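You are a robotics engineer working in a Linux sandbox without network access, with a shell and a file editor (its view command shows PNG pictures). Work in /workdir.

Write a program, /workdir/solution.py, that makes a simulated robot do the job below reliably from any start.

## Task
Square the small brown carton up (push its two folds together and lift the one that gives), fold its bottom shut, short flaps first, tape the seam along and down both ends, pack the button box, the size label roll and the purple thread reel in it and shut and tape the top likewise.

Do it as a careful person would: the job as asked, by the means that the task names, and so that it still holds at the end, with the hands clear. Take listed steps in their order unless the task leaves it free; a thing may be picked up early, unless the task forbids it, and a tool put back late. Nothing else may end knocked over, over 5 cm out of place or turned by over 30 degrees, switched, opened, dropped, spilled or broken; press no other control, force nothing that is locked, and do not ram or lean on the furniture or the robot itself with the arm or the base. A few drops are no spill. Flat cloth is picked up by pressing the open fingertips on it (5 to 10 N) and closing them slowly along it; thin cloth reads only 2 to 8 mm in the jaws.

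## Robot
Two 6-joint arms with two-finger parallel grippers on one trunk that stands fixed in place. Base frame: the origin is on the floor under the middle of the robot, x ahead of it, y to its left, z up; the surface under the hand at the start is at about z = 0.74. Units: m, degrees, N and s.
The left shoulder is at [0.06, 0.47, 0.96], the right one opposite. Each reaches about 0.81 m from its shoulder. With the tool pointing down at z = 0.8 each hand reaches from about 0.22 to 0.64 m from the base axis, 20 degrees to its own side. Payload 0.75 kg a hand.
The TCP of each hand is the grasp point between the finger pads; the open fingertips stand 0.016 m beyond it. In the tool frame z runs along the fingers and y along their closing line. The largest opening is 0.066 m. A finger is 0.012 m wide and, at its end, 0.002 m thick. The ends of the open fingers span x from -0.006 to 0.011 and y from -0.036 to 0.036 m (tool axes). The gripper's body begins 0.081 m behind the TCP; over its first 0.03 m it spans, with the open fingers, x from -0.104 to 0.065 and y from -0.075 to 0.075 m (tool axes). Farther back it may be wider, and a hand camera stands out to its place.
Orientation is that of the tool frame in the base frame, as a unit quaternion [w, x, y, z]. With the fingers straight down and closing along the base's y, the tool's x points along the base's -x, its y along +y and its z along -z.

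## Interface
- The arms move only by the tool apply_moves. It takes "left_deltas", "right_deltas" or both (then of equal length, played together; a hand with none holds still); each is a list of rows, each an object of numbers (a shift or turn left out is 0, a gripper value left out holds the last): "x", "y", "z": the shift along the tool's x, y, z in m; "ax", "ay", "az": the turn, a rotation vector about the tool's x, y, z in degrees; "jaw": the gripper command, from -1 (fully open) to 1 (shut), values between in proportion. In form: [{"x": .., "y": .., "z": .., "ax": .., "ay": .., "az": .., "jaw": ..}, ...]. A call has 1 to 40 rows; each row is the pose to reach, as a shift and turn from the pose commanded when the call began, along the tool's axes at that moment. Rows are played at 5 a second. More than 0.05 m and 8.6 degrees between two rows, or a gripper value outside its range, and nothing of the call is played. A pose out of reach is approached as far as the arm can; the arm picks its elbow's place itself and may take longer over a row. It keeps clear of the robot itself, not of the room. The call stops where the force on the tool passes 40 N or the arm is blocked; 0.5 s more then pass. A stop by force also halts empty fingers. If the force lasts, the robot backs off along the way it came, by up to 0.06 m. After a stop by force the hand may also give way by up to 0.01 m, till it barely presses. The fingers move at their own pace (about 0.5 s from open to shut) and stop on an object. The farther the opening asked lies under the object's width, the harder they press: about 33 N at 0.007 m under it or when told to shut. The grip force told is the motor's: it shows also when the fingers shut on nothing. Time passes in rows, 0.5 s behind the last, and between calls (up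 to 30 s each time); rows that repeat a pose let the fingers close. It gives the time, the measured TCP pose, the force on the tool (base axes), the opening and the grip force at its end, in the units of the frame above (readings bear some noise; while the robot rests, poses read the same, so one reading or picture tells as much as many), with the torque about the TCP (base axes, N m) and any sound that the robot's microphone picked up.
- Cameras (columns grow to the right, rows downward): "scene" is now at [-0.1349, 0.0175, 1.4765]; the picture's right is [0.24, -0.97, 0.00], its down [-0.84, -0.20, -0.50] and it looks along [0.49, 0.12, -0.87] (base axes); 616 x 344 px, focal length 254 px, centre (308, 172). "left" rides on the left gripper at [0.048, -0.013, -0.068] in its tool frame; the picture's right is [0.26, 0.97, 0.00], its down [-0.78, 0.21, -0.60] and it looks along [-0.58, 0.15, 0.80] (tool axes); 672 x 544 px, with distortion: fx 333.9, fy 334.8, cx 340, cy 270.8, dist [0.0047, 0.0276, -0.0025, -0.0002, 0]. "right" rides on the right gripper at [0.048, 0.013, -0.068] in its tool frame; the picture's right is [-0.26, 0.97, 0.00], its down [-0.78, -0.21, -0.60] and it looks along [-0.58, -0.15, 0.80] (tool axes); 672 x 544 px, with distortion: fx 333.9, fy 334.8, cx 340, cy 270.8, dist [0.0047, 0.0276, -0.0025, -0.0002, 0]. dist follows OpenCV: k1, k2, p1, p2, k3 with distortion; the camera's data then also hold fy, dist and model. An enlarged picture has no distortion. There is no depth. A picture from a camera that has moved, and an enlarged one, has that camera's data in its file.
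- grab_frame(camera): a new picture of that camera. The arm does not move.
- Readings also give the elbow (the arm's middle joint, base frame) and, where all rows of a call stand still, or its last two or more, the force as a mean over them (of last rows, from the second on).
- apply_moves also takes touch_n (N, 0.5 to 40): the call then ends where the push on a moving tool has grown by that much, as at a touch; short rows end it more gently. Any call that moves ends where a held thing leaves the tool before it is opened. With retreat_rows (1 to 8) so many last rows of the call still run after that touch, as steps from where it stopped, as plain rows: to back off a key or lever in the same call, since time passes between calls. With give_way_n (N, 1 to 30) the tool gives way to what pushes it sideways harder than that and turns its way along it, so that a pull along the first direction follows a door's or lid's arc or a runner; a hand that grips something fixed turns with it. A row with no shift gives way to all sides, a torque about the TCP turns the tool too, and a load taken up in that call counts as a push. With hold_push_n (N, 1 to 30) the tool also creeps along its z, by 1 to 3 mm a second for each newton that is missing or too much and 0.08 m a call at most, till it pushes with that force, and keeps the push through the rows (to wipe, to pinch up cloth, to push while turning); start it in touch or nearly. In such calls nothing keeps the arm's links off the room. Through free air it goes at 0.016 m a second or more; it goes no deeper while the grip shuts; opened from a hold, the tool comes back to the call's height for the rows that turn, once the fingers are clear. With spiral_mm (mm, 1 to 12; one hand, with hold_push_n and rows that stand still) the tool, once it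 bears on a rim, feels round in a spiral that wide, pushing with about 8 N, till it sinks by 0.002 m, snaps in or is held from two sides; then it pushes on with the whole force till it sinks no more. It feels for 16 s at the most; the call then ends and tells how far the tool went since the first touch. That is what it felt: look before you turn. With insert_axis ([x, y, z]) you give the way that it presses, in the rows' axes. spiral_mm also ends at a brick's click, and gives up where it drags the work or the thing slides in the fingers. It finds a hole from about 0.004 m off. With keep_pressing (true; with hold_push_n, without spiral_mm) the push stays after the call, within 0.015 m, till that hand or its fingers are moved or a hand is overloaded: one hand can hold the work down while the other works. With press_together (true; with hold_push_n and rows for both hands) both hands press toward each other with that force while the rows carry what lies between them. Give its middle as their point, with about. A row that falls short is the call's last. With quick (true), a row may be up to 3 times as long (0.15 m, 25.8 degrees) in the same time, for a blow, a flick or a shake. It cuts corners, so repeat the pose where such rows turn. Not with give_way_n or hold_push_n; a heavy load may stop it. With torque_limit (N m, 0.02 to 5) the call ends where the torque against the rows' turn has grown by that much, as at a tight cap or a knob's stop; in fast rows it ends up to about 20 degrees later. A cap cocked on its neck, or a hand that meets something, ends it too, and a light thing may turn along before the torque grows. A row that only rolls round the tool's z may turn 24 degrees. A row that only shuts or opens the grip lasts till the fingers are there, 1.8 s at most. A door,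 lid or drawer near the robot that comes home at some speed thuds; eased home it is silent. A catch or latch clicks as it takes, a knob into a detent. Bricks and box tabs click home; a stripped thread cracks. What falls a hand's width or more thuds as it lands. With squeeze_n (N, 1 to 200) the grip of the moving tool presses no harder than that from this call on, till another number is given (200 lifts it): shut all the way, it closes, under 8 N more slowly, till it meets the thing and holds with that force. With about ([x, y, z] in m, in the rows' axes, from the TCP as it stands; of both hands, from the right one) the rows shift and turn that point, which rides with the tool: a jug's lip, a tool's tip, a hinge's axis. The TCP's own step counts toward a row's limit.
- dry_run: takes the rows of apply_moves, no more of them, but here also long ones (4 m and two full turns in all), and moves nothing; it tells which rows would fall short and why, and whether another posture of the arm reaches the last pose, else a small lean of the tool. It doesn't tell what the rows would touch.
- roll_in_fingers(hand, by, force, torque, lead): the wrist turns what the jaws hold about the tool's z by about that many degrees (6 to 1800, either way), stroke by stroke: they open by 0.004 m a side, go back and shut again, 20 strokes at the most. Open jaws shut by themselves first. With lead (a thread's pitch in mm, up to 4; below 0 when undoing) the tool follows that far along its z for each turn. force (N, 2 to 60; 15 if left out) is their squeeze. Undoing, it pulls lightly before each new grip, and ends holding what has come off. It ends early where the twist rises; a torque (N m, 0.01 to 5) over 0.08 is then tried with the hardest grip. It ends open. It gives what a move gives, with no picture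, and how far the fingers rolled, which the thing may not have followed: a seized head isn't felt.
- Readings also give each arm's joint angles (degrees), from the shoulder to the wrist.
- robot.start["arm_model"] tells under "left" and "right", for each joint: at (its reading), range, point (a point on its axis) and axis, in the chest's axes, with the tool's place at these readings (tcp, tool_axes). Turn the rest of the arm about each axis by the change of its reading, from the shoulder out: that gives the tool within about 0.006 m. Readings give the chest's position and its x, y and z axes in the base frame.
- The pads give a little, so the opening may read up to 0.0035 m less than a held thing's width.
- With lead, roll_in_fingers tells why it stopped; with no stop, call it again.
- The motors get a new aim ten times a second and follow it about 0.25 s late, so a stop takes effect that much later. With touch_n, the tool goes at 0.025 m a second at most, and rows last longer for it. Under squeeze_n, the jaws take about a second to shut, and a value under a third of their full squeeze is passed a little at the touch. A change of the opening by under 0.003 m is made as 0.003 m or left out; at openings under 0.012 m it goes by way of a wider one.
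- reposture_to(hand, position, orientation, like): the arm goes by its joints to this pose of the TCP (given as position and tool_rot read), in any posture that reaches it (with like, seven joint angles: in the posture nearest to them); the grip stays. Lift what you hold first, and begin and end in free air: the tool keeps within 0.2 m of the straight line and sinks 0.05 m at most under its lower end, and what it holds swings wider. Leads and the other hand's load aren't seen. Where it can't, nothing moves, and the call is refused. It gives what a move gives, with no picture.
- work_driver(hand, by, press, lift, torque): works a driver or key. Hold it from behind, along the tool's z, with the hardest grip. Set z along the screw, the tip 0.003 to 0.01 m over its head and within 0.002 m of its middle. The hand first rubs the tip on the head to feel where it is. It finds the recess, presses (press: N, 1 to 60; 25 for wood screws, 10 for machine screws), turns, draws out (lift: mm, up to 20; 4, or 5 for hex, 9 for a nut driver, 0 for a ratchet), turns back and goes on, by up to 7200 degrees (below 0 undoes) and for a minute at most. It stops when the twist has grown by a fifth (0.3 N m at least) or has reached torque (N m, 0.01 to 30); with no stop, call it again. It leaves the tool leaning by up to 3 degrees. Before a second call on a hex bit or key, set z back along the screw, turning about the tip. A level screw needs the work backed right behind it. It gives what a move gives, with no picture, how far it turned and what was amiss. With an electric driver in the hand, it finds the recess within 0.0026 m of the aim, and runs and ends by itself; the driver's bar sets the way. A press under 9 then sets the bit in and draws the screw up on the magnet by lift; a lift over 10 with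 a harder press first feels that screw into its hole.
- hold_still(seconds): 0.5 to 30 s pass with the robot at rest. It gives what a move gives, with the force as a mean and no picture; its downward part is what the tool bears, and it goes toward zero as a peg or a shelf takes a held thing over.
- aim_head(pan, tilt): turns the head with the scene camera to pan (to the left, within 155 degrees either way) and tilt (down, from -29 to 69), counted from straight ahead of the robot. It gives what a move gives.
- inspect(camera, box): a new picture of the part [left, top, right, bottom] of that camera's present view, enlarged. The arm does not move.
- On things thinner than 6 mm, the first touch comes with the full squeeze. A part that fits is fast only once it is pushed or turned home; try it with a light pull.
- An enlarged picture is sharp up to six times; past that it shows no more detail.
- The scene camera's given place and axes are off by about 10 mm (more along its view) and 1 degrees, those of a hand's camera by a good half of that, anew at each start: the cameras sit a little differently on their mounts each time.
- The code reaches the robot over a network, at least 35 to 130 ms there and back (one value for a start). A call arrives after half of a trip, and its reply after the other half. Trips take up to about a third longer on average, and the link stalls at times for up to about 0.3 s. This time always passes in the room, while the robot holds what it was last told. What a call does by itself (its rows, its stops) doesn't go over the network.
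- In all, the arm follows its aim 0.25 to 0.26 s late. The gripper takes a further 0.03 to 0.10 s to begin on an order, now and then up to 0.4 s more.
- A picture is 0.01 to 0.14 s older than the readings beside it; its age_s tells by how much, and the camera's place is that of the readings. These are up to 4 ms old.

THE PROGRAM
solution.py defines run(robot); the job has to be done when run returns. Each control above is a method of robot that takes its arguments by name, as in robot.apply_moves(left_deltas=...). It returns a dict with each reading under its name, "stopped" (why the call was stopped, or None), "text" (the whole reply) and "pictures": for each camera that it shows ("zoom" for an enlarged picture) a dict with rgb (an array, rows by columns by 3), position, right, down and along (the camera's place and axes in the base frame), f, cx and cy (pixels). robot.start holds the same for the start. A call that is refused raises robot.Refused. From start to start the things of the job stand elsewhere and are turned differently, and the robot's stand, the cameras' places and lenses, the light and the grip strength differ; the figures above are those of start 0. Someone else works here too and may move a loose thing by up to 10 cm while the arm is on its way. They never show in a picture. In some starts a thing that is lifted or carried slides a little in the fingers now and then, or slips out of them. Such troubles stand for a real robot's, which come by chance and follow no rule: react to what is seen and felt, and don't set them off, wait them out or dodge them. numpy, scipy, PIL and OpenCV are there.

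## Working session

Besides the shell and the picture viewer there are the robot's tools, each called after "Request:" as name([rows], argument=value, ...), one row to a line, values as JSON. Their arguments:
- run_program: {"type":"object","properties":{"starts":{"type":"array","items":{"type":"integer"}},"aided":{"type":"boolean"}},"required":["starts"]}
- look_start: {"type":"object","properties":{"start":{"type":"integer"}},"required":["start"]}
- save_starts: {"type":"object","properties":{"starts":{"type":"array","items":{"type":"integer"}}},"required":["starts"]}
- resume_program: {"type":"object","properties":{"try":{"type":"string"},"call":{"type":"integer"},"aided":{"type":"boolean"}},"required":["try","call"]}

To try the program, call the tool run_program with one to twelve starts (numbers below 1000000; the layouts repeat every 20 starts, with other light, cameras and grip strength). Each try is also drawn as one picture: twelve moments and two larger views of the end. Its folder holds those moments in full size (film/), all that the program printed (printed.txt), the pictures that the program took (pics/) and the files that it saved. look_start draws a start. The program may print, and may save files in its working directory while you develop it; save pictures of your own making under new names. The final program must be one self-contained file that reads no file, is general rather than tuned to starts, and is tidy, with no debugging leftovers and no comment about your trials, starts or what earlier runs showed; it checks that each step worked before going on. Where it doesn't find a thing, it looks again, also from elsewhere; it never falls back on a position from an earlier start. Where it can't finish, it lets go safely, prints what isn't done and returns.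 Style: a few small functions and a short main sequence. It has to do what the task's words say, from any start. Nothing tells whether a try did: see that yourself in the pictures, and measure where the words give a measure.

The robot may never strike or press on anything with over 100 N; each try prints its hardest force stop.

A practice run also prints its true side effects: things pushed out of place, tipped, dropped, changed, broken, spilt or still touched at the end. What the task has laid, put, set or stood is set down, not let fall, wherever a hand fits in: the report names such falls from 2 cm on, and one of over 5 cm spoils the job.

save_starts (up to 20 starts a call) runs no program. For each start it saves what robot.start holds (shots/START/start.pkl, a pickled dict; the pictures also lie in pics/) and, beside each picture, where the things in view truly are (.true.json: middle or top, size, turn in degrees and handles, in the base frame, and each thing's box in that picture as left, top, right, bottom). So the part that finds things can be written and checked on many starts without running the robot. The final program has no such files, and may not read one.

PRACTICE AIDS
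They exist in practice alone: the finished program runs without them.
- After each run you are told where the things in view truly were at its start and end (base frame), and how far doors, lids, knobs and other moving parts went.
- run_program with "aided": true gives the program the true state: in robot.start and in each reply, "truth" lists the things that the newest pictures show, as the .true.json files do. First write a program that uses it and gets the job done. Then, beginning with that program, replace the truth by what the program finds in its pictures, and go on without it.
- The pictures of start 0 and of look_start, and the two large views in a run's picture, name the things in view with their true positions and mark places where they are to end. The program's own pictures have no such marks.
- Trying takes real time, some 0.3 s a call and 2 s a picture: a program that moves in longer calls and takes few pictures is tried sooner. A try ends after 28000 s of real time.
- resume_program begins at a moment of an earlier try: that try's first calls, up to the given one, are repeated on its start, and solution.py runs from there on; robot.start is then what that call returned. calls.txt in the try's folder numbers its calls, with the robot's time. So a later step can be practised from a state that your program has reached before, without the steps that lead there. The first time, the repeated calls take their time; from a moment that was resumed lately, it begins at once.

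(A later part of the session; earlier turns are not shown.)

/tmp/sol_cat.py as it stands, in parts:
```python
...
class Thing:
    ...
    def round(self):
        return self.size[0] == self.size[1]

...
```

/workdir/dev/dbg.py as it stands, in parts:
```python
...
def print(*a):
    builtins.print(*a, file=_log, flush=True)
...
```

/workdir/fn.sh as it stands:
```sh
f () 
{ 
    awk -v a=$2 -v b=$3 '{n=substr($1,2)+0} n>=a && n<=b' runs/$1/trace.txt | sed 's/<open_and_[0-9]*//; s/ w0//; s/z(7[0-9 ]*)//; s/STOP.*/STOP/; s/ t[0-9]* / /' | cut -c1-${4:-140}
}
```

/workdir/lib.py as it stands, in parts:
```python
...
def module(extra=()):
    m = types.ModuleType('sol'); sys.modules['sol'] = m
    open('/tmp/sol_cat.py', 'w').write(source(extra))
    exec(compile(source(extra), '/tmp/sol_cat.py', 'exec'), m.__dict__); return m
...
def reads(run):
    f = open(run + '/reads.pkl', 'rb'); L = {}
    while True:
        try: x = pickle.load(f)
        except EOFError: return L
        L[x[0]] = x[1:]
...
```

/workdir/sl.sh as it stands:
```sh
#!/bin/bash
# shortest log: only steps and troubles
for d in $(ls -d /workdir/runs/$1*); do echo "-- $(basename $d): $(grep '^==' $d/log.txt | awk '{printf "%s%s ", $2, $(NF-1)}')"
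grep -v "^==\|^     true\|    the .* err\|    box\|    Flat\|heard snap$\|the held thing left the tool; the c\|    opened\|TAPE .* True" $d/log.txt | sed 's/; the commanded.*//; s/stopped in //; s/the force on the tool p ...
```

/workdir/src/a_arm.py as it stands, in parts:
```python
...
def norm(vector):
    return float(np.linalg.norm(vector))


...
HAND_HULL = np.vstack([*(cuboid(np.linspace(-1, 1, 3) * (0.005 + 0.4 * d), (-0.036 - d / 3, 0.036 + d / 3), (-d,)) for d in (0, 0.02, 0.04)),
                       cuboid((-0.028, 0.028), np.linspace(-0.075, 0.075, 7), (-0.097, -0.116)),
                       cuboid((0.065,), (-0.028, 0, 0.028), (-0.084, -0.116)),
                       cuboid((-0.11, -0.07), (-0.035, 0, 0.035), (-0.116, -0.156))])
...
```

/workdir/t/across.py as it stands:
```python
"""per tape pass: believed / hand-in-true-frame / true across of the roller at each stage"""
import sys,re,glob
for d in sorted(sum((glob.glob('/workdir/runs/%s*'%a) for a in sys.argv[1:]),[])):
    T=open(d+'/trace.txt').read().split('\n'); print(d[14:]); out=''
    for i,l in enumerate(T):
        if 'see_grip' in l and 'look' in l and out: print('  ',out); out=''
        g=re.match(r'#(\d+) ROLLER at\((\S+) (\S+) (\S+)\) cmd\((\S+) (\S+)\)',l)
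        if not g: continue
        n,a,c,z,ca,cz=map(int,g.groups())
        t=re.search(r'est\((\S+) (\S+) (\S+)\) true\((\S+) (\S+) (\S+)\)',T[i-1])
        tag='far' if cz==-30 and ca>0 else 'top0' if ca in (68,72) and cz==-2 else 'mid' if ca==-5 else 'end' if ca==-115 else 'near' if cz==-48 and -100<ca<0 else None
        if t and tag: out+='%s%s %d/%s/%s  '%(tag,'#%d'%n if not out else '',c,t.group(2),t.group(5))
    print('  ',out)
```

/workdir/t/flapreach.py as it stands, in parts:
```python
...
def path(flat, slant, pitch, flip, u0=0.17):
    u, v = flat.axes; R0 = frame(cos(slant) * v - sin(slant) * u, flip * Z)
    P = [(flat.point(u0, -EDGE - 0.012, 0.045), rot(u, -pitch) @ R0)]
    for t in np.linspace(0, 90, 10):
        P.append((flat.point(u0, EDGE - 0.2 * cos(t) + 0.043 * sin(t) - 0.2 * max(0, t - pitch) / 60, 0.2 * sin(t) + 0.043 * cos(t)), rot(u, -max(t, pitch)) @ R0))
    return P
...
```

Request:
run_program(starts=[6,9,10,13,7,12], aided=true)

```text
start 6: the program ran to its end; ended at 1504 s after 596 calls; force stops 0; side effects: none; picture: runs/091_start6/film.png
truly, at the start (base frame, m): small brown carton middle [0.477, -0.115, 0.742], turned -90.0 degrees; button box middle [0.369, 0.05, 0.756], turned -152.0 degrees; small brown carton inside top [0.435, -0.115, 0.808], turned -90.0 degrees; size label roll middle [0.498, 0.131, 0.755], turned 73.0 degrees; purple thread reel middle [0.507, 0.04, 0.769], turned -40.0 degrees; small brown carton left bottom flap middle [0.4, -0.085, 0.748], turned to 0.0 degrees (shut 90.0, open 0.0); small brown carton front bottom flap middle [0.396, -0.115, 0.742], turned to 0.0 degrees (shut 90.0, open 0.0); small brown carton back bottom flap middle [0.396, -0.245, 0.75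], turned to 0.0 degrees (shut 90.0, open 0.0); green thumb knob middle [0.449, 0.21, 0.757], turned -90.0 degrees; small brown carton left wall middle [0.477, -0.085, 0.748], turned to 2.0 degrees (shut 90.0, open 0.0); blue thumb knob middle [0.501, 0.21, 0.757], turned -90.0 degrees; tension spring middle [0.449, 0.26, 0.757], turned -90.0 degrees; small brown carton back wall middle [0.477, -0.245, 0.75], turned to 178.0 degrees (shut 90.0, open 0.0); tension spring middle [0.501, 0.26, 0.757], turned -90.0 degrees; yellow thumb knob middle [0.553, 0.21, 0.757], turned -90.0 degrees; spring peg board middle [0.527, 0.235, 0.747], turned -90.0 degrees
truly, at the end (base frame, m): small brown carton middle [0.433, -0.07, 0.79], turned -33.0 degrees; button box middle [0.376, -0.087, 0.763], turned -124.0 degrees; small brown carton inside top [0.397, -0.127, 0.748], turned -33.0 degrees; size label roll middle [0.448, -0.12, 0.762], turned 29.0 degrees; purple thread reel middle [0.389, -0.16, 0.772], turned 161.0 degrees; tension spring middle [0.449, 0.26, 0.757], turned -90.0 degrees; eyelet bar middle [0.462, 0.44, 0.75], turned -88.0 degrees; green thumb knob middle [0.449, 0.21, 0.757], turned -90.0 degrees; tension spring middle [0.501, 0.26, 0.757], turned -90.0 degrees; blue thumb knob middle [0.501, 0.21, 0.757], turned -90.0 degrees; red tape gun middle [0.535, -0.459, 0.769], turned 11.0 degrees; spring peg board middle [0.527, 0.235, 0.747], turned -90.0 degrees; tension spring middle [0.553, 0.26, 0.757], turned -90.0 degrees; yellow t-shirt middle [0.536, -0.707, 0.763], its own corners (two of the hem, then the upper outer ends) [[0.447, -0.727, 0.742], [0.517, -0.786, 0.755], [0.591, -0.795, 0.751], [0.501, -0.606, 0.741]], the middle of its top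 edge [0.643, -0.74, 0.754], 24% lying open
truly, parts that move: small brown carton left bottom flap turns from 90 (shut) to 0 (open) degrees: 0 at the start, -1.3 to 145.6 on the way, 89.7 at the end; small brown carton front bottom flap turns from 90 (shut) to 0 (open) degrees: 0 at the start, -0.9 to 90.4 on the way, 90 at the end; small brown carton back bottom flap turns from 90 (shut) to 0 (open) degrees: 0 at the start, -3.4 to 90.4 on the way, 90 at the end; small brown carton left wall turns from 90 (shut) to 0 (open) degrees: 2 at the start, 2 to 133.3 on the way, 87.2 at the end; small brown carton back wall turns from 90 (shut) to 0 (open) degrees: 178 at the start, 46.7 to 178 on the way, 92.8 at the end; small brown carton left top flap turns from 90 (shut) to 0 (open) degrees: 0 at the start, -0.2 to 145.2 on the way, 90 at the end; small brown carton right bottom flap turns from 90 (shut) to 0 (open) degrees: -0 at the start, -0 to 142.6 on the way, 89.6 at the end; small brown carton back top flap turns from 90 (shut) to 0 (open) degrees: 0 at the start, -1.7 to 90.4 on the way, 89.5 at the end

start 9: the program ran to its end; ended at 1656 s after 681 calls; force stops 0; side effects: none; picture: runs/091_start9/film.png
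truly, at the start (base frame, m): small brown carton middle [0.392, -0.007, 0.742], turned -91.0 degrees; button box middle [0.338, 0.154, 0.756], turned -165.0 degrees; small brown carton inside top [0.35, -0.006, 0.808], turned -91.0 degrees; size label roll middle [0.476, 0.189, 0.755], turned 77.0 degrees; purple thread reel middle [0.55, 0.195, 0.769], turned -101.0 degrees; green thumb knob middle [0.399, 0.31, 0.757], turned -90.0 degrees; blue thumb knob middle [0.451, 0.31, 0.757], turned -90.0 degrees; tension spring middle [0.399, 0.36, 0.757], turned -90.0 degrees; yellow thumb knob middle [0.503, 0.31, 0.757], turned -90.0 degrees; tension spring middle [0.451, 0.36, 0.757], turned -90.0 degrees; spring peg board middle [0.477, 0.335, 0.747], turned -90.0 degrees; small brown carton back bottom flap middle [0.308, -0.135, 0.75], turned to 0.0 degrees (shut 90.0, open 0.0); small brown carton back wall middle [0.389, -0.137, 0.75], turned to 178.0 degrees (shut 90.0, open 0.0); tension spring middle [0.503, 0.36, 0.757], turned -90.0 degrees; small brown carton front bottom flap middle [0.311, -0.005, 0.742], turned to 0.0 degrees (shut 90.0, open 0.0); small brown carton left bottom flap middle [0.315, 0.025, 0.748], turned to 0.0 degrees (shut 90.0, open 0.0)
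truly, at the end (base frame, m): small brown carton middle [0.408, -0.047, 0.79], turned -35.0 degrees; button box middle [0.349, -0.057, 0.763], turned 55.0 degrees; size label roll middle [0.411, -0.087, 0.761], turned -176.0 degrees; purple thread reel middle [0.356, -0.142, 0.772], turned 56.0 degrees; tension spring middle [0.399, 0.36, 0.757], turned -90.0 degrees; green thumb knob middle [0.399, 0.31, 0.757], turned -90.0 degrees; tension spring middle [0.451, 0.36, 0.757], turned -90.0 degrees; blue thumb knob middle [0.451, 0.31, 0.757], turned -90.0 degrees; yellow t-shirt middle [0.486, -0.607, 0.763], its own corners (two of the hem, then the upper outer ends) [[0.397, -0.627, 0.742], [0.467, -0.686, 0.755], [0.541, -0.695, 0.751], [0.451, -0.506, 0.741]], the middle of its top edge [0.593, -0.64, 0.754], 24% lying open; spring peg board middle [0.477, 0.335, 0.747], turned -90.0 degrees; red tape gun middle [0.437, -0.38, 0.769], turned 12.0 degrees; tension spring middle [0.503, 0.36, 0.757], turned -90.0 degrees; eyelet bar middle [0.412, 0.54, 0.75], turned -88.0 degrees; yellow thumb knob middle [0.503, 0.31, 0.757], turned -90.0 degrees; tension spring middle [0.555, 0.36, 0.757], turned -90.0 degrees; red thumb knob middle [0.555, 0.31, 0.757], turned -90.0 degrees
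truly, parts that move: small brown carton back bottom flap turns from 90 (shut) to 0 (open) degrees: 0 at the start, -3.1 to 90.4 on the way, 90 at the end; small brown carton back wall turns from 90 (shut) to 0 (open) degrees: 178 at the start, 47.9 to 178 on the way, 92.2 at the end; small brown carton front bottom flap turns from 90 (shut) to 0 (open) degrees: 0 at the start, -1.8 to 90.4 on the way, 90 at the end; small brown carton left bottom flap turns from 90 (shut) to 0 (open) degrees: 0 at the start, -1.2 to 143.3 on the way, 89.6 at the end; small brown carton left wall turns from 90 (shut) to 0 (open) degrees: 2 at the start, 2 to 132.1 on the way, 87.8 at the end; small brown carton back top flap turns from 90 (shut) to 0 (open) degrees: 0 at the start, -1.1 to 90.4 on the way, 88.9 at the end; small brown carton left top flap turns from 90 (shut) to 0 (open) degrees: 0 at the start, -0.5 to 144.3 on the way, 90 at the end; small brown carton front top flap turns from 90 (shut) to 0 (open) degrees: 0 at the start, -1.7 to 90.4 on the way, 90.4 at the end

start 10: the program ran to its end; ended at 1568 s after 636 calls; force stops 0; side effects: none; picture: runs/091_start10/film.png
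truly, at the start (base frame, m): small brown carton middle [0.377, -0.115, 0.742], turned -90.0 degrees; button box middle [0.303, 0.113, 0.756], turned 119.0 degrees; small brown carton inside top [0.335, -0.115, 0.808], turned -90.0 degrees; size label roll middle [0.464, 0.099, 0.755], turned 118.0 degrees; purple thread reel middle [0.543, 0.099, 0.769], turned 142.0 degrees; small brown carton back wall middle [0.377, -0.245, 0.75], turned to 178.0 degrees (shut 90.0, open 0.0); small brown carton back bottom flap middle [0.296, -0.245, 0.75], turned to 0.0 degrees (shut 90.0, open 0.0); green thumb knob middle [0.349, 0.21, 0.757], turned -90.0 degrees; blue thumb knob middle [0.401, 0.21, 0.757], turned -90.0 degrees; small brown carton back top flap middle [0.458, -0.245, 0.75], turned to 0.0 degrees (shut 90.0, open 0.0); tension spring middle [0.349, 0.26, 0.757], turned -90.0 degrees; yellow thumb knob middle [0.453, 0.21, 0.757], turned -90.0 degrees; small brown carton front bottom flap middle [0.296, -0.115, 0.742], turned to 0.0 degrees (shut 90.0, open 0.0); tension spring middle [0.401, 0.26, 0.757], turned -90.0 degrees; small brown carton left wall middle [0.377, -0.085, 0.748], turned to 2.0 degrees (shut 90.0, open 0.0); small brown carton left bottom flap middle [0.3, -0.085, 0.748], turned to 0.0 degrees (shut 90.0, open 0.0)
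truly, at the end (base frame, m): small brown carton middle [0.379, -0.056, 0.79], turned -33.0 degrees; button box middle [0.315, -0.082, 0.763], turned 59.0 degrees; small brown carton inside top [0.343, -0.112, 0.748], turned -33.0 degrees; size label roll middle [0.375, -0.104, 0.761], turned -110.0 degrees; purple thread reel middle [0.329, -0.153, 0.772], turned -110.0 degrees; tension spring middle [0.349, 0.26, 0.757], turned -90.0 degrees; eyelet bar middle [0.362, 0.44, 0.75], turned -88.0 degrees; tension spring middle [0.401, 0.26, 0.757], turned -90.0 degrees; red tape gun middle [0.425, -0.464, 0.769], turned 9.0 degrees; green thumb knob middle [0.349, 0.21, 0.757], turned -90.0 degrees; blue thumb knob middle [0.401, 0.21, 0.757], turned -90.0 degrees; tension spring middle [0.453, 0.26, 0.757], turned -90.0 degrees; yellow t-shirt middle [0.436, -0.707, 0.763], its own corners (two of the hem, then the upper outer ends) [[0.347, -0.727, 0.742], [0.417, -0.786, 0.755], [0.492, -0.795, 0.751], [0.401, -0.606, 0.741]], the middle of its top edge [0.543, -0.74, 0.754], 24% lying open; spring peg board middle [0.427, 0.235, 0.747], turned -90.0 degrees; yellow thumb knob middle [0.453, 0.21, 0.757], turned -90.0 degrees; tension spring middle [0.505, 0.26, 0.757], turned -90.0 degrees
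truly, parts that move: small brown carton back wall turns from 90 (shut) to 0 (open) degrees: 178 at the start, 48.1 to 178 on the way, 91.8 at the end; small brown carton back bottom flap turns from 90 (shut) to 0 (open) degrees: 0 at the start, -2.1 to 90.4 on the way, 90 at the end; small brown carton back top flap turns from 90 (shut) to 0 (open) degrees: 0 at the start, -0.5 to 90.4 on the way, 89.9 at the end; small brown carton front bottom flap turns from 90 (shut) to 0 (open) degrees: 0 at the start, -1.4 to 90.4 on the way, 90 at the end; small brown carton left wall turns from 90 (shut) to 0 (open) degrees: 2 at the start, 2 to 131.9 on the way, 88.2 at the end; small brown carton left bottom flap turns from 90 (shut) to 0 (open) degrees: 0 at the start, -0.7 to 143.1 on the way, 89.7 at the end; small brown carton left top flap turns from 90 (shut) to 0 (open) degrees: 0 at the start, -0.3 to 143.7 on the way, 90 at the end; small brown carton front top flap turns from 90 (shut) to 0 (open) degrees: 0 at the start, -2.1 to 90.4 on the way, 90.4 at the end

start 13: the program ran to its end; ended at 1374 s after 558 calls; force stops 0; side effects: none; picture: runs/091_start13/film.png
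truly, at the start (base frame, m): small brown carton middle [0.361, -0.241, 0.742], turned -73.0 degrees; button box middle [0.572, 0.003, 0.756], turned -18.0 degrees; small brown carton inside top [0.321, -0.253, 0.808], turned -73.0 degrees; size label roll middle [0.294, -0.04, 0.755], turned -21.0 degrees; purple thread reel middle [0.391, -0.043, 0.769], turned -178.0 degrees; green thumb knob middle [0.349, 0.11, 0.757], turned -90.0 degrees; blue thumb knob middle [0.401, 0.11, 0.757], turned -90.0 degrees; yellow thumb knob middle [0.453, 0.11, 0.757], turned -90.0 degrees; tension spring middle [0.349, 0.16, 0.757], turned -90.0 degrees; tension spring middle [0.401, 0.16, 0.757], turned -90.0 degrees; spring peg board middle [0.427, 0.135, 0.747], turned -90.0 degrees; red thumb knob middle [0.505, 0.11, 0.757], turned -90.0 degrees; tension spring middle [0.453, 0.16, 0.757], turned -90.0 degrees; small brown carton back bottom flap middle [0.322, -0.389, 0.75], turned to 0.0 degrees (shut 90.0, open 0.0); small brown carton front bottom flap middle [0.284, -0.265, 0.742], turned to 0.0 degrees (shut 90.0, open 0.0); small brown carton left bottom flap middle [0.279, -0.235, 0.748], turned to 0.0 degrees (shut 90.0, open 0.0)
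truly, at the end (base frame, m): small brown carton middle [0.381, -0.105, 0.79], turned -32.0 degrees; button box middle [0.572, 0.003, 0.756], turned -18.0 degrees; small brown carton inside top [0.346, -0.161, 0.748], turned -32.0 degrees; size label roll middle [0.407, -0.009, 0.755], turned -73.0 degrees; purple thread reel middle [0.311, 0.034, 0.762], turned 171.0 degrees; eyelet bar middle [0.362, 0.34, 0.75], turned -88.0 degrees; red tape gun middle [0.411, -0.568, 0.769], turned 11.0 degrees; small brown carton back top flap middle [0.317, -0.221, 0.871], turned to 0.7 degrees (shut 90.0, open 0.0); tension spring middle [0.349, 0.16, 0.757], turned -90.0 degrees; tension spring middle [0.401, 0.16, 0.757], turned -90.0 degrees; disc peg board middle [0.427, 0.545, 0.753], turned -90.0 degrees; green thumb knob middle [0.349, 0.11, 0.757], turned -90.0 degrees; tension spring middle [0.453, 0.16, 0.757], turned -90.0 degrees; small brown carton right top flap middle [0.431, -0.214, 0.867], turned to 0.0 degrees (shut 90.0, open 0.0); blue thumb knob middle [0.401, 0.11, 0.757], turned -90.0 degrees; spring peg board middle [0.427, 0.135, 0.747], turned -90.0 degrees
truly, parts that move: small brown carton back bottom flap turns from 90 (shut) to 0 (open) degrees: 0 at the start, -1.2 to 90.4 on the way, 89.9 at the end; small brown carton front bottom flap turns from 90 (shut) to 0 (open) degrees: 0 at the start, -2.1 to 90.4 on the way, 90.3 at the end; small brown carton left bottom flap turns from 90 (shut) to 0 (open) degrees: 0 at the start, -0.7 to 143.5 on the way, 89.9 at the end; small brown carton back wall turns from 90 (shut) to 0 (open) degrees: 178 at the start, 46 to 178 on the way, 93 at the end; small brown carton back top flap turns from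 90 (shut) to 0 (open) degrees: 0 at the start, -3.9 to 8.6 on the way, 0.7 at the end; small brown carton left wall turns from 90 (shut) to 0 (open) degrees: 2 at the start, 2 to 134 on the way, 87 at the end; small brown carton front top flap turns from 90 (shut) to 0 (open) degrees: 0 at the start, -1.7 to 6.1 on the way, -0.9 at the end; small brown carton left top flap turns from 90 (shut) to 0 (open) degrees: 0 at the start, 0 to 0 on the way, 0 at the end

start 7: the program ran to its end; ended at 1958 s after 809 calls; force stops 0; side effects: none; picture: runs/091_start7/film.png
truly, at the start (base frame, m): small brown carton middle [0.427, 0.035, 0.742], turned -90.0 degrees; button box middle [0.323, 0.178, 0.756], turned 143.0 degrees; small brown carton inside top [0.385, 0.035, 0.808], turned -90.0 degrees; size label roll middle [0.447, 0.23, 0.755], turned -90.0 degrees; purple thread reel middle [0.593, 0.256, 0.769], turned 13.0 degrees; green thumb knob middle [0.399, 0.36, 0.757], turned -90.0 degrees; blue thumb knob middle [0.451, 0.36, 0.757], turned -90.0 degrees; tension spring middle [0.399, 0.41, 0.757], turned -90.0 degrees; tension spring middle [0.451, 0.41, 0.757], turned -90.0 degrees; yellow thumb knob middle [0.503, 0.36, 0.757], turned -90.0 degrees; spring peg board middle [0.477, 0.385, 0.747], turned -90.0 degrees; tension spring middle [0.503, 0.41, 0.757], turned -90.0 degrees; red thumb knob middle [0.555, 0.36, 0.757], turned -90.0 degrees; small brown carton back bottom flap middle [0.346, -0.095, 0.75], turned to 0.0 degrees (shut 90.0, open 0.0); small brown carton front bottom flap middle [0.346, 0.035, 0.742], turned to 0.0 degrees (shut 90.0, open 0.0); small brown carton left bottom flap middle [0.35, 0.065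, 0.748], turned to 0.0 degrees (shut 90.0, open 0.0)
truly, at the end (base frame, m): small brown carton middle [0.492, 0.02, 0.79], turned -39.0 degrees; button box middle [0.428, 0.009, 0.763], turned 48.0 degrees; size label roll middle [0.501, -0.023, 0.762], turned 169.0 degrees; purple thread reel middle [0.433, -0.068, 0.775], turned -178.0 degrees; green thumb knob middle [0.399, 0.36, 0.757], turned -90.0 degrees; tension spring middle [0.399, 0.41, 0.757], turned -90.0 degrees; blue thumb knob middle [0.451, 0.36, 0.757], turned -90.0 degrees; tension spring middle [0.451, 0.41, 0.757], turned -90.0 degrees; yellow t-shirt middle [0.486, -0.557, 0.763], its own corners (two of the hem, then the upper outer ends) [[0.397, -0.577, 0.742], [0.467, -0.636, 0.755], [0.541, -0.645, 0.751], [0.451, -0.456, 0.741]], the middle of its top edge [0.593, -0.59, 0.754], 24% lying open; spring peg board middle [0.477, 0.385, 0.747], turned -90.0 degrees; yellow thumb knob middle [0.503, 0.36, 0.757], turned -90.0 degrees; tension spring middle [0.503, 0.41, 0.757], turned -90.0 degrees; eyelet bar middle [0.412, 0.59, 0.75], turned -88.0 degrees; red thumb knob middle [0.555, 0.36, 0.757], turned -90.0 degrees; tension spring middle [0.555, 0.41, 0.757], turned -90.0 degrees; small brown carton left top flap middle [0.401, 0.008, 0.836], turned to 87.3 degrees (shut 90.0, open 0.0)
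truly, parts that move: small brown carton back bottom flap turns from 90 (shut) to 0 (open) degrees: 0 at the start, -3.6 to 90.4 on the way, 89.8 at the end; small brown carton front bottom flap turns from 90 (shut) to 0 (open) degrees: 0 at the start, -1.5 to 90.4 on the way, 89.8 at the end; small brown carton left bottom flap turns from 90 (shut) to 0 (open) degrees: 0 at the start, -0.3 to 141.5 on the way, 89.6 at the end; small brown carton left wall turns from 90 (shut) to 0 (open) degrees: 2 at the start, 2 to 134.7 on the way, 89.1 at the end; small brown carton left top flap turns from 90 (shut) to 0 (open) degrees: 0 at the start, -0.3 to 139.7 on the way, 87.3 at the end; small brown carton right bottom flap turns from 90 (shut) to 0 (open) degrees: -0 at the start, -0 to 147.6 on the way, 89.6 at the end; small brown carton front top flap turns from 90 (shut) to 0 (open) degrees: 0 at the start, -2.9 to 90.4 on the way, 53 at the end; small brown carton back wall turns from 90 (shut) to 0 (open) degrees: 178 at the start, 45.3 to 178 on the way, 90.9 at the end

start 12: the program ran to its end; ended at 280 s after 171 calls; force stops 1, the hardest at 53 N; side effects: none; picture: runs/091_start12/film.png
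truly, at the start (base frame, m): small brown carton middle [0.387, -0.248, 0.742], turned -98.0 degrees; button box middle [0.328, 0.02, 0.756], turned -165.0 degrees; small brown carton inside top [0.346, -0.243, 0.808], turned -98.0 degrees; size label roll middle [0.367, -0.063, 0.755], turned 95.0 degrees; purple thread reel middle [0.52, -0.057, 0.769], turned -29.0 degrees; small brown carton back wall middle [0.369, -0.377, 0.75], turned to 178.0 degrees (shut 90.0, open 0.0); small brown carton back bottom flap middle [0.289, -0.366, 0.75], turned to 0.0 degrees (shut 90.0, open 0.0); small brown carton back top flap middle [0.45, -0.388, 0.75], turned to 0.0 degrees (shut 90.0, open 0.0); green thumb knob middle [0.399, 0.11, 0.757], turned -90.0 degrees; small brown carton left bottom flap middle [0.315, -0.208, 0.748], turned to 0.0 degrees (shut 90.0, open 0.0); blue thumb knob middle [0.451, 0.11, 0.757], turned -90.0 degrees; small brown carton front bottom flap middle [0.307, -0.237, 0.742], turned to 0.0 degrees (shut 90.0, open 0.0); tension spring middle [0.399, 0.16, 0.757], turned -90.0 degrees; small brown carton left wall middle [0.391, -0.219, 0.748], turned to 2.0 degrees (shut 90.0, open 0.0); red tape gun middle [0.462, -0.558, 0.769], turned 5.0 degrees; small brown carton front top flap middle [0.468, -0.26, 0.742], turned to 0.0 degrees (shut 90.0, open 0.0)
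truly, at the end (base frame, m): small brown carton middle [-0.255, -0.384, 0.01], turned -154.0 degrees; button box middle [0.328, 0.02, 0.756], turned -165.0 degrees; size label roll middle [0.537, -0.046, 0.755], turned 42.0 degrees; purple thread reel middle [0.474, 0.013, 0.769], turned -8.0 degrees; eyelet bar middle [0.412, 0.34, 0.75], turned -88.0 degrees; tension spring middle [0.399, 0.16, 0.757], turned -90.0 degrees; tension spring middle [0.451, 0.16, 0.757], turned -90.0 degrees; red tape gun middle [0.455, -0.321, 0.769], turned -73.0 degrees; green thumb knob middle [0.399, 0.11, 0.757], turned -90.0 degrees; disc peg board middle [0.477, 0.545, 0.753], turned -90.0 degrees; blue thumb knob middle [0.451, 0.11, 0.757], turned -90.0 degrees; tension spring middle [0.503, 0.16, 0.757], turned -90.0 degrees
truly, parts that move: small brown carton back wall turns from 90 (shut) to 0 (open) degrees: 178 at the start, 177.1 to 178 on the way, 177.1 at the end; small brown carton back bottom flap turns from 90 (shut) to 0 (open) degrees: 0 at the start, -0.5 to 0.3 on the way, 0.2 at the end; small brown carton back top flap turns from 90 (shut) to 0 (open) degrees: 0 at the start, 0 to 0 on the way, 0 at the end; small brown carton left bottom flap turns from 90 (shut) to 0 (open) degrees: 0 at the start, 0 to 0.1 on the way, 0.1 at the end; small brown carton front bottom flap turns from 90 (shut) to 0 (open) degrees: 0 at the start, 0 to 0.1 on the way, 0.1 at the end; small brown carton left wall turns from 90 (shut) to 0 (open) degrees: 2 at the start, 2 to 2.9 on the way, 2.9 at the end; small brown carton front top flap turns from 90 (shut) to 0 (open) degrees: 0 at the start, 0 to 0.3 on the way, 0.3 at the end; small brown carton left top flap turns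 from 90 (shut) to 0 (open) degrees: 0 at the start, 0 to 0 on the way, 0 at the end
```

```bash
cd /workdir && ./sl.sh 091 150 22; python3 t/across.py 091 | cut -c1-130
```

```text
-- 091_start10: 0#0 1#7 2#38 3#45 4#46 5#118 6#138 7#196 8#225 9#302 10#317 11#464 12#514 13#555 14#634 end#635 
    cal 9 8 (14 -10 -9) [-0.1 -0.4 -1.4] L [-0.2 -0.4  0.8  0.9 -2.3  0. ] R [-1.7 -0.2  0.7  1.4  0.8  0. ]
    drag
    GRIP True 4 -5
    GRIP True -6 -7
    GRIP True 4 -6
  #586 heard rip, snap, rip
  #587 heard snap, rip
  #610 heard snap, rip
    GRIP True -7 -9
-- 091_start12: 0#0 1#7 2#38 3#45 4#94 
    cal 9 9 (20 9 -6) [-0.6  0.   0.3] L [ 1.3  0.1 -0.2 -4.9 -2.   0. ] R [ 0.2  0.2  0.4 -1.4 -2.7  0. ]
    drag
  #117 SHORT left hand : row 1 (row 1: the arm would meet the robot's body; short by 0.01 m and 0.0 degrees)
  #129 SHORT left hand : row 1 (row 1: the arm would meet the robot's body; short by 0.006 m and 1.0 degrees)
  #131 SHORT left hand : row 1 (row 1: the arm would meet the robot's body; short by 0.01 m and 1.0 degrees)
  #132 SHORT left hand : row 2 (row 2: the arm would meet the robot's body; short by 0.004 m and 0.0 degrees)
  #133 SHORT left hand : row 4 (row 4: the arm would meet the robot's body; short by 0.003 m and 0.0 degrees)
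  #134 SHORT left hand : row 1 (row 1: the arm would meet the robot's body; short by 0.007 m and 0.0 degrees)
  #135 SHORT left hand : row 1 (row 1: the arm would meet the robot's body; short by 0.006 m and 0.0 degrees)
  #150 heard thud
  #152 STOP row 1 (right hand): force at 53 N 
    drag
FAILED Failed('the carton was lost from sight') see_flat:823 < g:1692 < drag_into_reach:902 < open_and_stand:994 < run_steps:1684
-- 091_start13: 0#0 1#7 2#38 3#45 4#95 5#185 6#204 7#257 8#295 9#517 10#532 
    cal 7 9 (4 1 1) [0.1 0.2 0.9] L [-0.6 -0.2  0.6 -0.6  0.1  0. ] R [-0.1 -0.2  0.8  0.6 -3.1  0. ]
    drag
  #154 SHORT left hand : row 1 (row 1: the arm would meet the robot's body; short by 0.004 m and 0.0 degrees)
    GRIP True 13 -11
    GRIP True -14 -8
    TAPE shows False
    GRIP True 13 -6
    TAPE ran False
    GRIP True 10 -5
    GRIP True 14 -6
  #494 heard rip, snap
    GRIP True -1 -10
FAILED Failed('the thread reel was not found') locate:809 < g:1692 < pack:1572 < run_steps:1684
-- 091_start6: 0#0 1#8 2#39 3#46 4#47 5#96 6#114 7#168 8#194 9#271 10#285 11#447 12#492 13#517 14#594 end#595 
    cal 8 9 (0 -3 19) [-0.1 -0.6  0.5] L [-0.1  0.  -0.3 -1.1  0.9  0. ] R [ 0.1 -0.3  0.9 -1.3 -1.7  0. ]
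    GRIP True 12 -2
    GRIP True 1 -4
  #343 DROPPED something slipped out of the fingers
    GRIP True 12 -4
  #549 heard snap, rip
  #570 heard snap, rip
    GRIP True 4 -3
-- 091_start7: 0#0 1#8 2#39 3#46 4#47 5#100 6#119 7#194 8#236 9#528 10#544 11#717 12#768 
    cal 9 8 (7 -2 -4) [-0.6  0.4  0.3] L [ 1.3 -0.4  0.5 -4.7 -0.2  0. ] R [ 0.5  0.1  0.5 -2.8 -0.8  0. ]
    GRIP True -9 -13
    GRIP True -18 -12
    TAPE shows False
    GRIP True 1 -13
    GRIP True -4 -13
    TAPE shows False
    GRIP True -4 -15
    GRIP True -19 -15
    TAPE shows False
    GRIP True -1 -14
  #506 heard rip, snap
    GRIP True -12 -14
FAILED Failed('the long flaps did not stay folded') fold_long_flaps:1210 < run_steps:1684
-- 091_start9: 0#0 1#8 2#39 3#46 4#47 5#120 6#139 7#196 8#237 9#315 10#329 11#515 12#562 13#602 14#679 end#680 
    cal 9 9 (-5 -4 3) [ 0.1 -0.2 -0.7] L [-1.6 -0.2  0.8  4.4 -1.7  0. ] R [-0.5 -0.2  1.1 -1.5  0.2  0. ]
    drag
    GRIP True -1 -16
    GRIP True -12 -14
  #450 SHORT right hand : row 1 (row 1: joint 6 at its end (1 is at the shoulder); short by 0.026 m and 1.0 degrees)
    MOVED the label roll
  #487 DROPPED the label roll is not where it was
    GRIP True 0 -15
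    GRIP True -13 -14
091_start10
   far#257 2/-1/3  top0 1/-2/8  mid 5/3/8  end 4/-1/-5  near 13/10/-3  
   far#589 2/-2/6  top0 2/-2/8  mid 5/2/6  end 4/2/3  near 14/11/10  
   
091_start12
   
091_start13
   far#325 1/8/4  top0 8/15/8  mid 0/5/-1  end 13/9/-13  near 14/15/-13  
   far#411 -1/15/15  top0 6/21/27  mid 0/14/20  end 6/13/5  
   far#475 1/1/2  top0 6/5/9  mid 2/1/4  end 8/-2/-3  near 14/11/-7  
   
091_start6
   far#227 -1/0/1  top0 4/6/6  mid 4/6/5  end 4/4/2  near 15/18/7  
   far#549 1/4/6  top0 8/10/7  mid 2/4/4  end 7/9/0  near 15/16/3  
   
091_start7
   far#266 1/3/-1  top0 1/2/-4  mid 9/10/1  end 6/7/-5  near 15/15/2  
   far#336 3/11/7  top0 1/11/5  mid 7/18/11  end 5/15/5  near 15/24/11  
   far#409 -2/-8/-13  top0 2/-6/-13  mid 5/0/-7  end 4/-5/-15  near 12/3/-10  
   far#483 0/0/-5  top0 0/1/-7  mid 7/8/-2  end 6/4/-9  near 14/12/-1  
   
091_start9
   far#271 1/-3/0  top0 1/-3/-4  mid 8/3/-1  end 5/-2/-13  near 14/6/-5  
   far#634 3/-2/0  top0 0/-6/-5  mid 7/2/-4  end 5/0/-11  near 14/9/-2  
   
```

```bash
cd /workdir && . ./fn.sh; grep "Flat\|opened\|the .* err" runs/091_start12/log.txt | cut -c1-130; f 091_start12 94 156 150 | grep -v "feel23[0-9]<drag\|settle"
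```

```text
    the tape gun (381 -584) 5 err (10 -1)
    the button box (338 22) 14 err (10 2)
    the thread reel (529 -56) -1 err (9 1)
    the label roll (376 -62) 76 err (9 1)
    Flat (395 -248) yaw -98.1 err (8 0) -0.1
    the thread reel (484 14) 9 err (10 1)
    the label roll (546 -49) -9 err (12 1)
    Flat (394 -248) yaw -98.1 err (7 0) -0.1
    Flat (416 -166) yaw -90.7 err (8 0) 0.3
    opened 6 tilt -2 (412 -153 742) y-94 t0 z(740 744) 
    Flat (418 -153) yaw -94.3 err (6 0) -0.3
    Flat (337 -539) yaw -37.7 err (65 -52) -3.7
#94 look390<locate802
#95 look390<see_flat821
#96 travel344<drag887 |R (382 -309 815) e(-4 -1 -5) F(-6 -5 1) w66
#97 drag888<drag_into907 |R (381 -309 761) e(-4 -2 -4) F(2 2 2) w66
#106 drag892<drag_into907 |R (434 -237 752) e(13 -7 12) F(-8 -12 20) w64 || (425 -177 742) y-92 t0  
#107 drag894<drag_into907 |R (426 -228 753) e(18 -5 12) F(11 1 8) w66 || (417 -167 742) y-91 t0  
#108 drag894<drag_into907 |R (420 -226 753) e(17 -1 12) F(10 3 8) w66 || (411 -165 742) y-91 t0  
#109 drag895<drag_into907 |R (421 -226 777) e(1 0 -3) F(-2 0 -5) w66 || (408 -166 742) y-91 t0  
#110 park349<drag896 |R (423 -228 916) e(3 -2 -4) F(-1 0 -5) w66
#111 travel344<park350 |R (268 -538 1059) e(-2 2 -1) F(5 -2 4) w66
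#112 look390<see_flat821
#113 travel344<lift_fold930 |L (359 -121 896) e(1 3 -12) F(-7 17 0) |R (366 -379 908) e(-1 0 -4) F(1 -2 4) w66
#114 travel344<lift_fold930 |L (313 -173 846) e(-1 5 -14) F(-5 18 2) |R (360 -377 883) e(-3 0 -3) F(2 -2 4) w66
#115 lift_fold931 |L (297 -172 751) e(4 5 -9) F(2 -5 8) |R (342 -376 784) e(-1 0 -2) F(-2 2 6) w66
#118 feel236<lift_fold933 |R (343 -377 778) e(0 0 -1) F(-3 0 6) w66
#119 feel236<lift_fold933 |R (343 -377 775) e(0 0 -1) F(-3 1 6) w66
#120 feel236<lift_fold933 |R (343 -377 771) e(0 0 -1) F(-2 1 6) w66
#121 feel236<lift_fold933 |R (343 -377 768) e(0 0 0) F(-3 0 8) w66
#122 feel236<lift_fold933 |R (343 -378 768) e(0 -1 3) F(-8 -5 17) w64
#123 feel236<lift_fold933 |R (343 -378 767) e(0 -2 6) F(-13 -8 26) w63
#124 feel239<lift_fold933 |R (343 -377 768) e(0 -1 1) F(0 -1 -7) w66
#125 feel236<lift_fold934 |L (297 -175 752) e(0 -3 7) F(0 9 4)
#126 feel236<lift_fold934 |L (297 -175 751) e(0 -3 10) F(-4 17 9)
#127 feel236<lift_fold934 |L (297 -177 751) e(0 -5 13) F(-4 22 11)
#128 feel239<lift_fold934 |L (297 -174 751) e(0 -2 0) F(6 -19 -6)
#129 lift_fold935 |L (297 -174 751) e(7 3 -22) F(7 -19 -7)
#130 creep229<lift_fold936 |L (298 -173 767) e(6 4 0) F(8 -16 -10)
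#131 creep229<lift_fold936 |L (298 -176 771) e(4 1 9) F(8 -14 -5)
#132 creep229<lift_fold936 |L (298 -176 772) e(1 1 14) F(0 13 -2)
#133 creep229<lift_fold936 |L (298 -183 779) e(-1 -6 21) F(-2 18 5)
#134 creep229<lift_fold936 |L (298 -183 778) e(-5 -6 21) F(-1 17 5)
#135 creep229<lift_fold936 |L (298 -183 778) e(-9 -6 22) F(-2 20 4)
#136 lift_fold937 |L (298 -190 755) e(-8 -6 0) F(-4 19 5)
#137 lift_fold938 |R (344 -357 769) e(1 -3 1) F(0 -2 5) w65 || (410 -157 742) y-93 t0  
#138 lift_fold939 |L (300 -193 752) e(-19 -9 -2) F(-6 21 4) |R (343 -317 852) e(0 -1 2) F(5 -3 -7) w66 || (412 -153 742) y-94 t0  
#139 look390<see_lifte830
#140 lift_fold941 |R (345 -354 773) e(2 1 6) F(-8 -2 24) w63 || (413 -154 745) y-95 t2  
#141 lift_fold942 |R (343 -404 783) e(0 0 0) F(-3 4 -7) w66 || (413 -205 744) y-95 t1  
#142 lift_fold943 |L (273 -186 877) e(-15 -3 -7) F(0 1 -6) || (413 -206 744) y-95 t1  
#143 park349<lift_fold944 |L (270 -174 996) e(-18 9 -11) F(0 -6 -3) |R (340 -405 922) e(-2 0 0) F(-1 1 -6) w66 || (396 -226 791) y-91 t24  lw=3
#144 travel344<park350 |L (266 359 1054) e(-4 -1 -6) F(4 -3 4) |R (267 -538 1057) e(-3 2 -3) F(1 1 -6) w66 || (272 -484 842) y-35 t72  lw=3
#145 park354<lift_fold944 || (272 -487 842) y-34 t73  lw=3
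#146 look390<see_flat821
#147 turn_head375<overview381 || (272 -487 842) y-34 t72  lw=3
#148 turn_head376<overview381 || (272 -487 842) y-34 t73  lw=3
#149 look390<overview382
#150 travel344<drag887 |R (381 -576 817) e(-3 0 -3) F(1 -2 3) w66 || (-255 -384 10) y-154 t180 z(8 12) lw=3 HEARD thud
#151 drag888<drag_into907 |R (393 -580 781) e(8 -5 16) F(-9 1 37) w64
```

View /workdir/runs/091_start12/film.png

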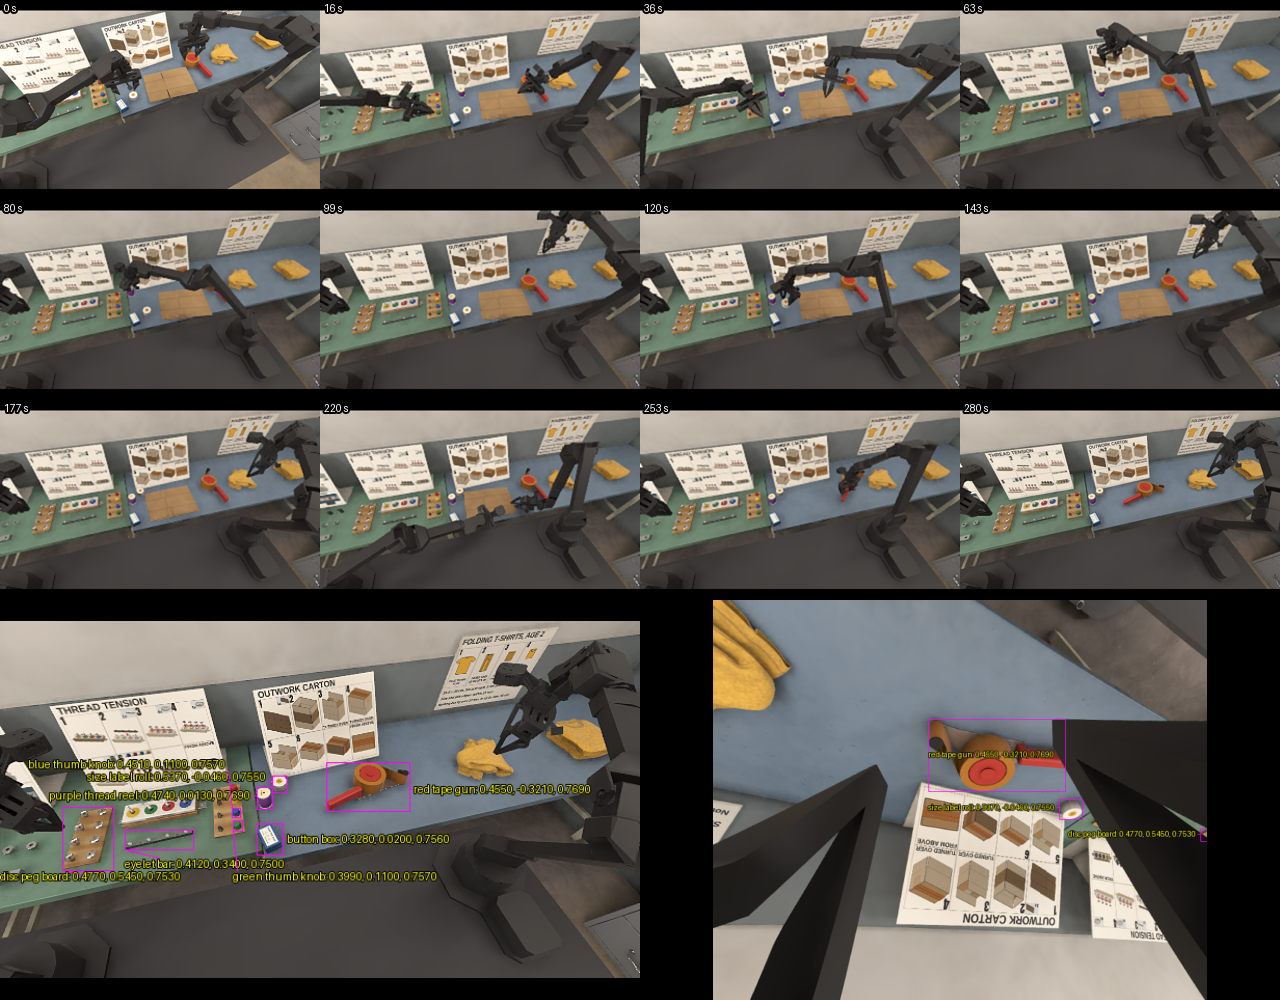

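```bash
cd /workdir && cat t/deck.py
```

```text
import sys; sys.path.insert(0,'/workdir')
from lib import *
from scipy.spatial.transform import Rotation
m=module()
import glob
for d in sorted(glob.glob('runs/07[789]*')+glob.glob('runs/08*')):
    L=reads(d)
    for n,x in L.items():
        r=x[0]
        if 'left_position' not in r or x[2]!='apply_moves': continue
        t=r.get('text','')
        body="robot's body" in t
        for k,side in enumerate(('left','right')):
            p,R=r['sent'][k]
            c=p+0.016*R[:,2]+m.HAND_HULL@R.T
            room=np.maximum(c[:,0]-m.DECK_EDGE,c[:,2]-m.DECK_TOP)
            i=room.argmin()
            if (body and room[i]<0.03) or room[i]<0.003:
                print(d[5:],n,side[0],'BODY' if body else 'ok  ',(1000*room[i]).round(0),(1000*c[i]).round(0),(1000*m.HAND_HULL[i]).round(0), [l for l in t.split('\n') if 'out of reach' in l][0][40:170] if body else '')
```

```bash
cd /workdir && cat > t/deck2.py <<'E'
import sys; sys.path.insert(0,'/workdir')
from lib import *
from scipy.spatial.transform import Rotation
m=module()
def room(p,R):
    c=p+0.016*R[:,2]+m.HAND_HULL@R.T
    r=np.maximum(c[:,0]-m.DECK_EDGE,c[:,2]-m.DECK_TOP); i=r.argmin()
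    return '%4.0f c%s h%s'%(1000*r[i],(1000*c[i]).round(0).astype(int),(1000*m.HAND_HULL[i]).round(0).astype(int)), r[i]
for d in sorted(sum((glob.glob('runs/%s*'%a) for a in sys.argv[1:]),[])):
    L=reads(d); best=None
    for n,x in L.items():
        r=x[0]
        if 'left_position' not in r or x[2]!='apply_moves': continue
        t=r.get('text',''); body="robot's body" in t
        s,v=room(*r['sent'][0])
        w,a,b,c=r['left_tool_rot']; s2,v2=room(np.array(r['left_position']),Rotation.from_quat([a,b,c,w]).as_matrix())
        if body: print(d[5:],n,'BODY sent',s,'| at %.0f'%(1000*v2),[l for l in t.split('\n') if 'out of reach' in l][0].split('short by')[1][:8], np.round(r['left_joint angles']).astype(int))
        elif best is None or v<best[0]: best=(v,n,s,v2,np.round(r['left_joint angles']).astype(int))
    print(d[5:],'least ok',best[1],best[2],'| at %.0f'%(1000*best[3]),best[4])
E
python3 t/deck2.py 089 091
```

```text
089_start1 least ok 67    6 c[ 182 -130  834] h[ -28  -75 -116] | at 7 [ 74  55   0  67 -39  30  21]
089_start12 least ok 131    2 c[ 178 -123  836] h[  28  -75 -116] | at 8 [ 75  63   0  46 -25  44   9]
089_start13 least ok 158   -1 c[ 175 -143  842] h[  28  -75 -116] | at -0 [ 76  69   0  35 -28  48   8]
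089_start2 69 BODY sent   -1 c[175 -36 834] h[ -28  -75 -116] | at 3  0.009 m [ 71  40   0  96 -62  17  41]
089_start2 82 BODY sent   -0 c[176  10 825] h[  28  -75 -116] | at 1  0.004 m [ 71  42   0  96 -68  16  47]
089_start2 least ok 83    3 c[179   5 822] h[  28  -75 -116] | at -0 [ 72  40   0  96 -60  18  39]
089_start5 least ok 88    1 c[175 -83 846] h[  28  -75 -116] | at 2 [ 74  53   0  67 -33  35  19]
089_start7 least ok 67   13 c[189  74 833] h[  28  -75 -116] | at 13 [ 67  32   0 112 -78  16  63]
091_start10 least ok 88    2 c[178 -76 836] h[  28  -75 -116] | at 4 [ 75  53   0  68 -39  35  20]
091_start12 117 BODY sent   -4 c[ 172 -126  825] h[  28  -75 -116] | at 7  0.01 m  [ 74  64   0  48 -26  43  11]
091_start12 129 BODY sent   -0 c[ 176 -117  833] h[  28  -75 -116] | at 7  0.006 m [ 74  64   0  48 -27  42  12]
091_start12 131 BODY sent   -1 c[ 175 -122  814] h[  28  -75 -116] | at 7  0.01 m  [ 75  63   0  47 -26  45  10]
091_start12 132 BODY sent    5 c[ 181 -120  811] h[  28  -75 -116] | at 7  0.004 m [ 75  63   0  47 -26  45  10]
091_start12 133 BODY sent   11 c[ 187 -120  810] h[  28  -75 -116] | at 7  0.003 m [ 75  63   0  45 -26  45  11]
091_start12 134 BODY sent   14 c[ 190 -116  803] h[  28  -75 -116] | at 7  0.007 m [ 75  63   0  45 -26  45  11]
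091_start12 135 BODY sent   18 c[ 194 -116  802] h[  28  -75 -116] | at 7  0.006 m [ 75  63   0  45 -26  45  11]
091_start12 least ok 116   -1 c[ 175 -121  818] h[  28  -75 -116] | at 7 [ 74  64   0  48 -26  43  11]
091_start13 154 BODY sent   -1 c[ 175 -129  842] h[  28  -75 -116] | at 1  0.004 m [ 76  66   0  45 -31  41  12]
091_start13 least ok 133    2 c[ 178 -119  807] h[  28  -75 -116] | at 4 [ 76  64   0  50 -32  39  13]
091_start6 least ok 66   57 c[ 233 -129  868] h[ -28  -75 -116] | at 57 [ 69  56   0  61 -29  32   6]
091_start7 least ok 68   14 c[190  76 834] h[  28  -75 -116] | at 13 [ 66  32   0 112 -77  15  62]
091_start9 least ok 70   10 c[186 -20 829] h[ -28  -75 -116] | at 11 [ 70  41   0  98 -72  18  47]
```

```bash
cd /workdir && cat > t/goods.py <<'E'
"""true moves of the goods and other things: t/goods.py RUN"""
import sys; sys.path.insert(0,'/workdir'); from lib import *
for d in sorted(sum((glob.glob('/workdir/runs/%s*'%a) for a in sys.argv[1:]),[])):
    L=reads(d); T={int(l.split()[0][1:]):l.split()[2] for l in open(d+'/trace.txt') if 'ROLLER at' not in l}; last={}; print(d[14:])
    for n,x in L.items():
        for t in x[0].get('truth') or []:
            nm=t['name']
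            if nm.startswith('small brown') or 'knob' in nm or 'tension' in nm or 'gun' in nm: continue
            c=np.array(t['centre'])
            if nm in last and np.linalg.norm(c-last[nm][1])>0.004 and (c[2]<0.775 or 'leaflet' in nm): print('  #%d..%d'%(last[nm][0],n),T.get(n,'')[:22],nm[-10:],(1000*last[nm][1]).round().astype(int),'->',(1000*c).round().astype(int),'tilt',t.get('tilt'))
            if nm not in last or np.linalg.norm(c-last[nm][1])>0.004: last[nm]=[n,c]
            last[nm][0]=n
E
python3 t/goods.py 091_start13 089_start13; grep "the .* err" runs/091_start13/log.txt | head -9
```

```text
089_start13
  #66..67 set_down1480<set_aside label roll [294 -40 755] -> [297 -45 756] tilt 2
  #67..68 set_down1480<set_aside label roll [297 -45 756] -> [298 -49 756] tilt 2
  #69..70 grip249<set_down1482 hread reel [302   0 798] -> [311  35 762] tilt 90
  #81..82 pick_up1467<set_aside1 label roll [298 -49 756] -> [299 -55 761] tilt 17
  #82..83 grip249<take254 label roll [299 -55 761] -> [298 -48 755] tilt 2
  #112..113 set_down1480<set_aside label roll [408 -12 817] -> [408 -11 758] tilt 2
  #129..130 drag892<drag_into907 on leaflet [ 636 -260  873] -> [ 643 -257  873] tilt 0
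  #337..338 let_up1315<tape_top134 hread reel [311  35 762] -> [311  65 762] tilt 90
  #345..346 roll1320<tape_top1348 hread reel [311  65 762] -> [313  73 762] tilt 90
  #314..354 put_gun_b1241<tape1393  peg board [427 135 747] -> [432 139 747] tilt 0
  #433..434 let_up1314<tape_top134 hread reel [313  73 762] -> [310  76 762] tilt 90
  #434..435 let_up1315<tape_top134 hread reel [310  76 762] -> [302  85 762] tilt 90
  #444..445 roll1320<tape_top1348 hread reel [302  85 762] -> [314 105 762] tilt 90
  #411..460 put_gun_b1241<tape1393  peg board [432 139 747] -> [447 151 747] tilt 0
  #639..640 let_up1315<tape_top134 label roll [408 -11 758] -> [420   9 755] tilt 0
  #745..746 let_up1315<tape_top134 label roll [420   9 755] -> [454  21 755] tilt 0
091_start13
  #64..65 set_down1488<set_aside label roll [294 -40 755] -> [296 -45 755] tilt 1
  #67..68 grip249<set_down1490 label roll [296 -45 755] -> [298 -49 755] tilt 0
  #67..68 grip249<set_down1490 hread reel [302   0 798] -> [311  34 762] tilt 90
  #81..82 grip249<take254 label roll [298 -49 755] -> [293 -41 755] tilt 0
  #89..90 set_down1488<set_aside label roll [406 -11 818] -> [407  -9 759] tilt 2
  #90..91 grip249<set_down1490 label roll [407  -9 759] -> [407  -9 755] tilt 0
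  #105..106 drag892<drag_into907 on leaflet [ 636 -260  873] -> [ 643 -257  873] tilt 0
  #124..125 drag894<drag_into907 on leaflet [ 643 -257  873] -> [ 647 -257  873] tilt 0
    the tape gun (327 -599) 10 err (12 2)
    the button box (575 7) -17 err (3 4)
    the thread reel (393 -40) 84 err (2 3)
    the label roll (298 -39) 33 err (4 1)
    the thread reel (339 46) -1 err (28 12)
    the label roll (411 -6) 37 err (4 3)
    the tape gun (326 -598) 10 err (11 3)
    the tape gun (322 -602) 10 err (11 2)
    the tape gun (344 -601) 11 err (13 2)
```

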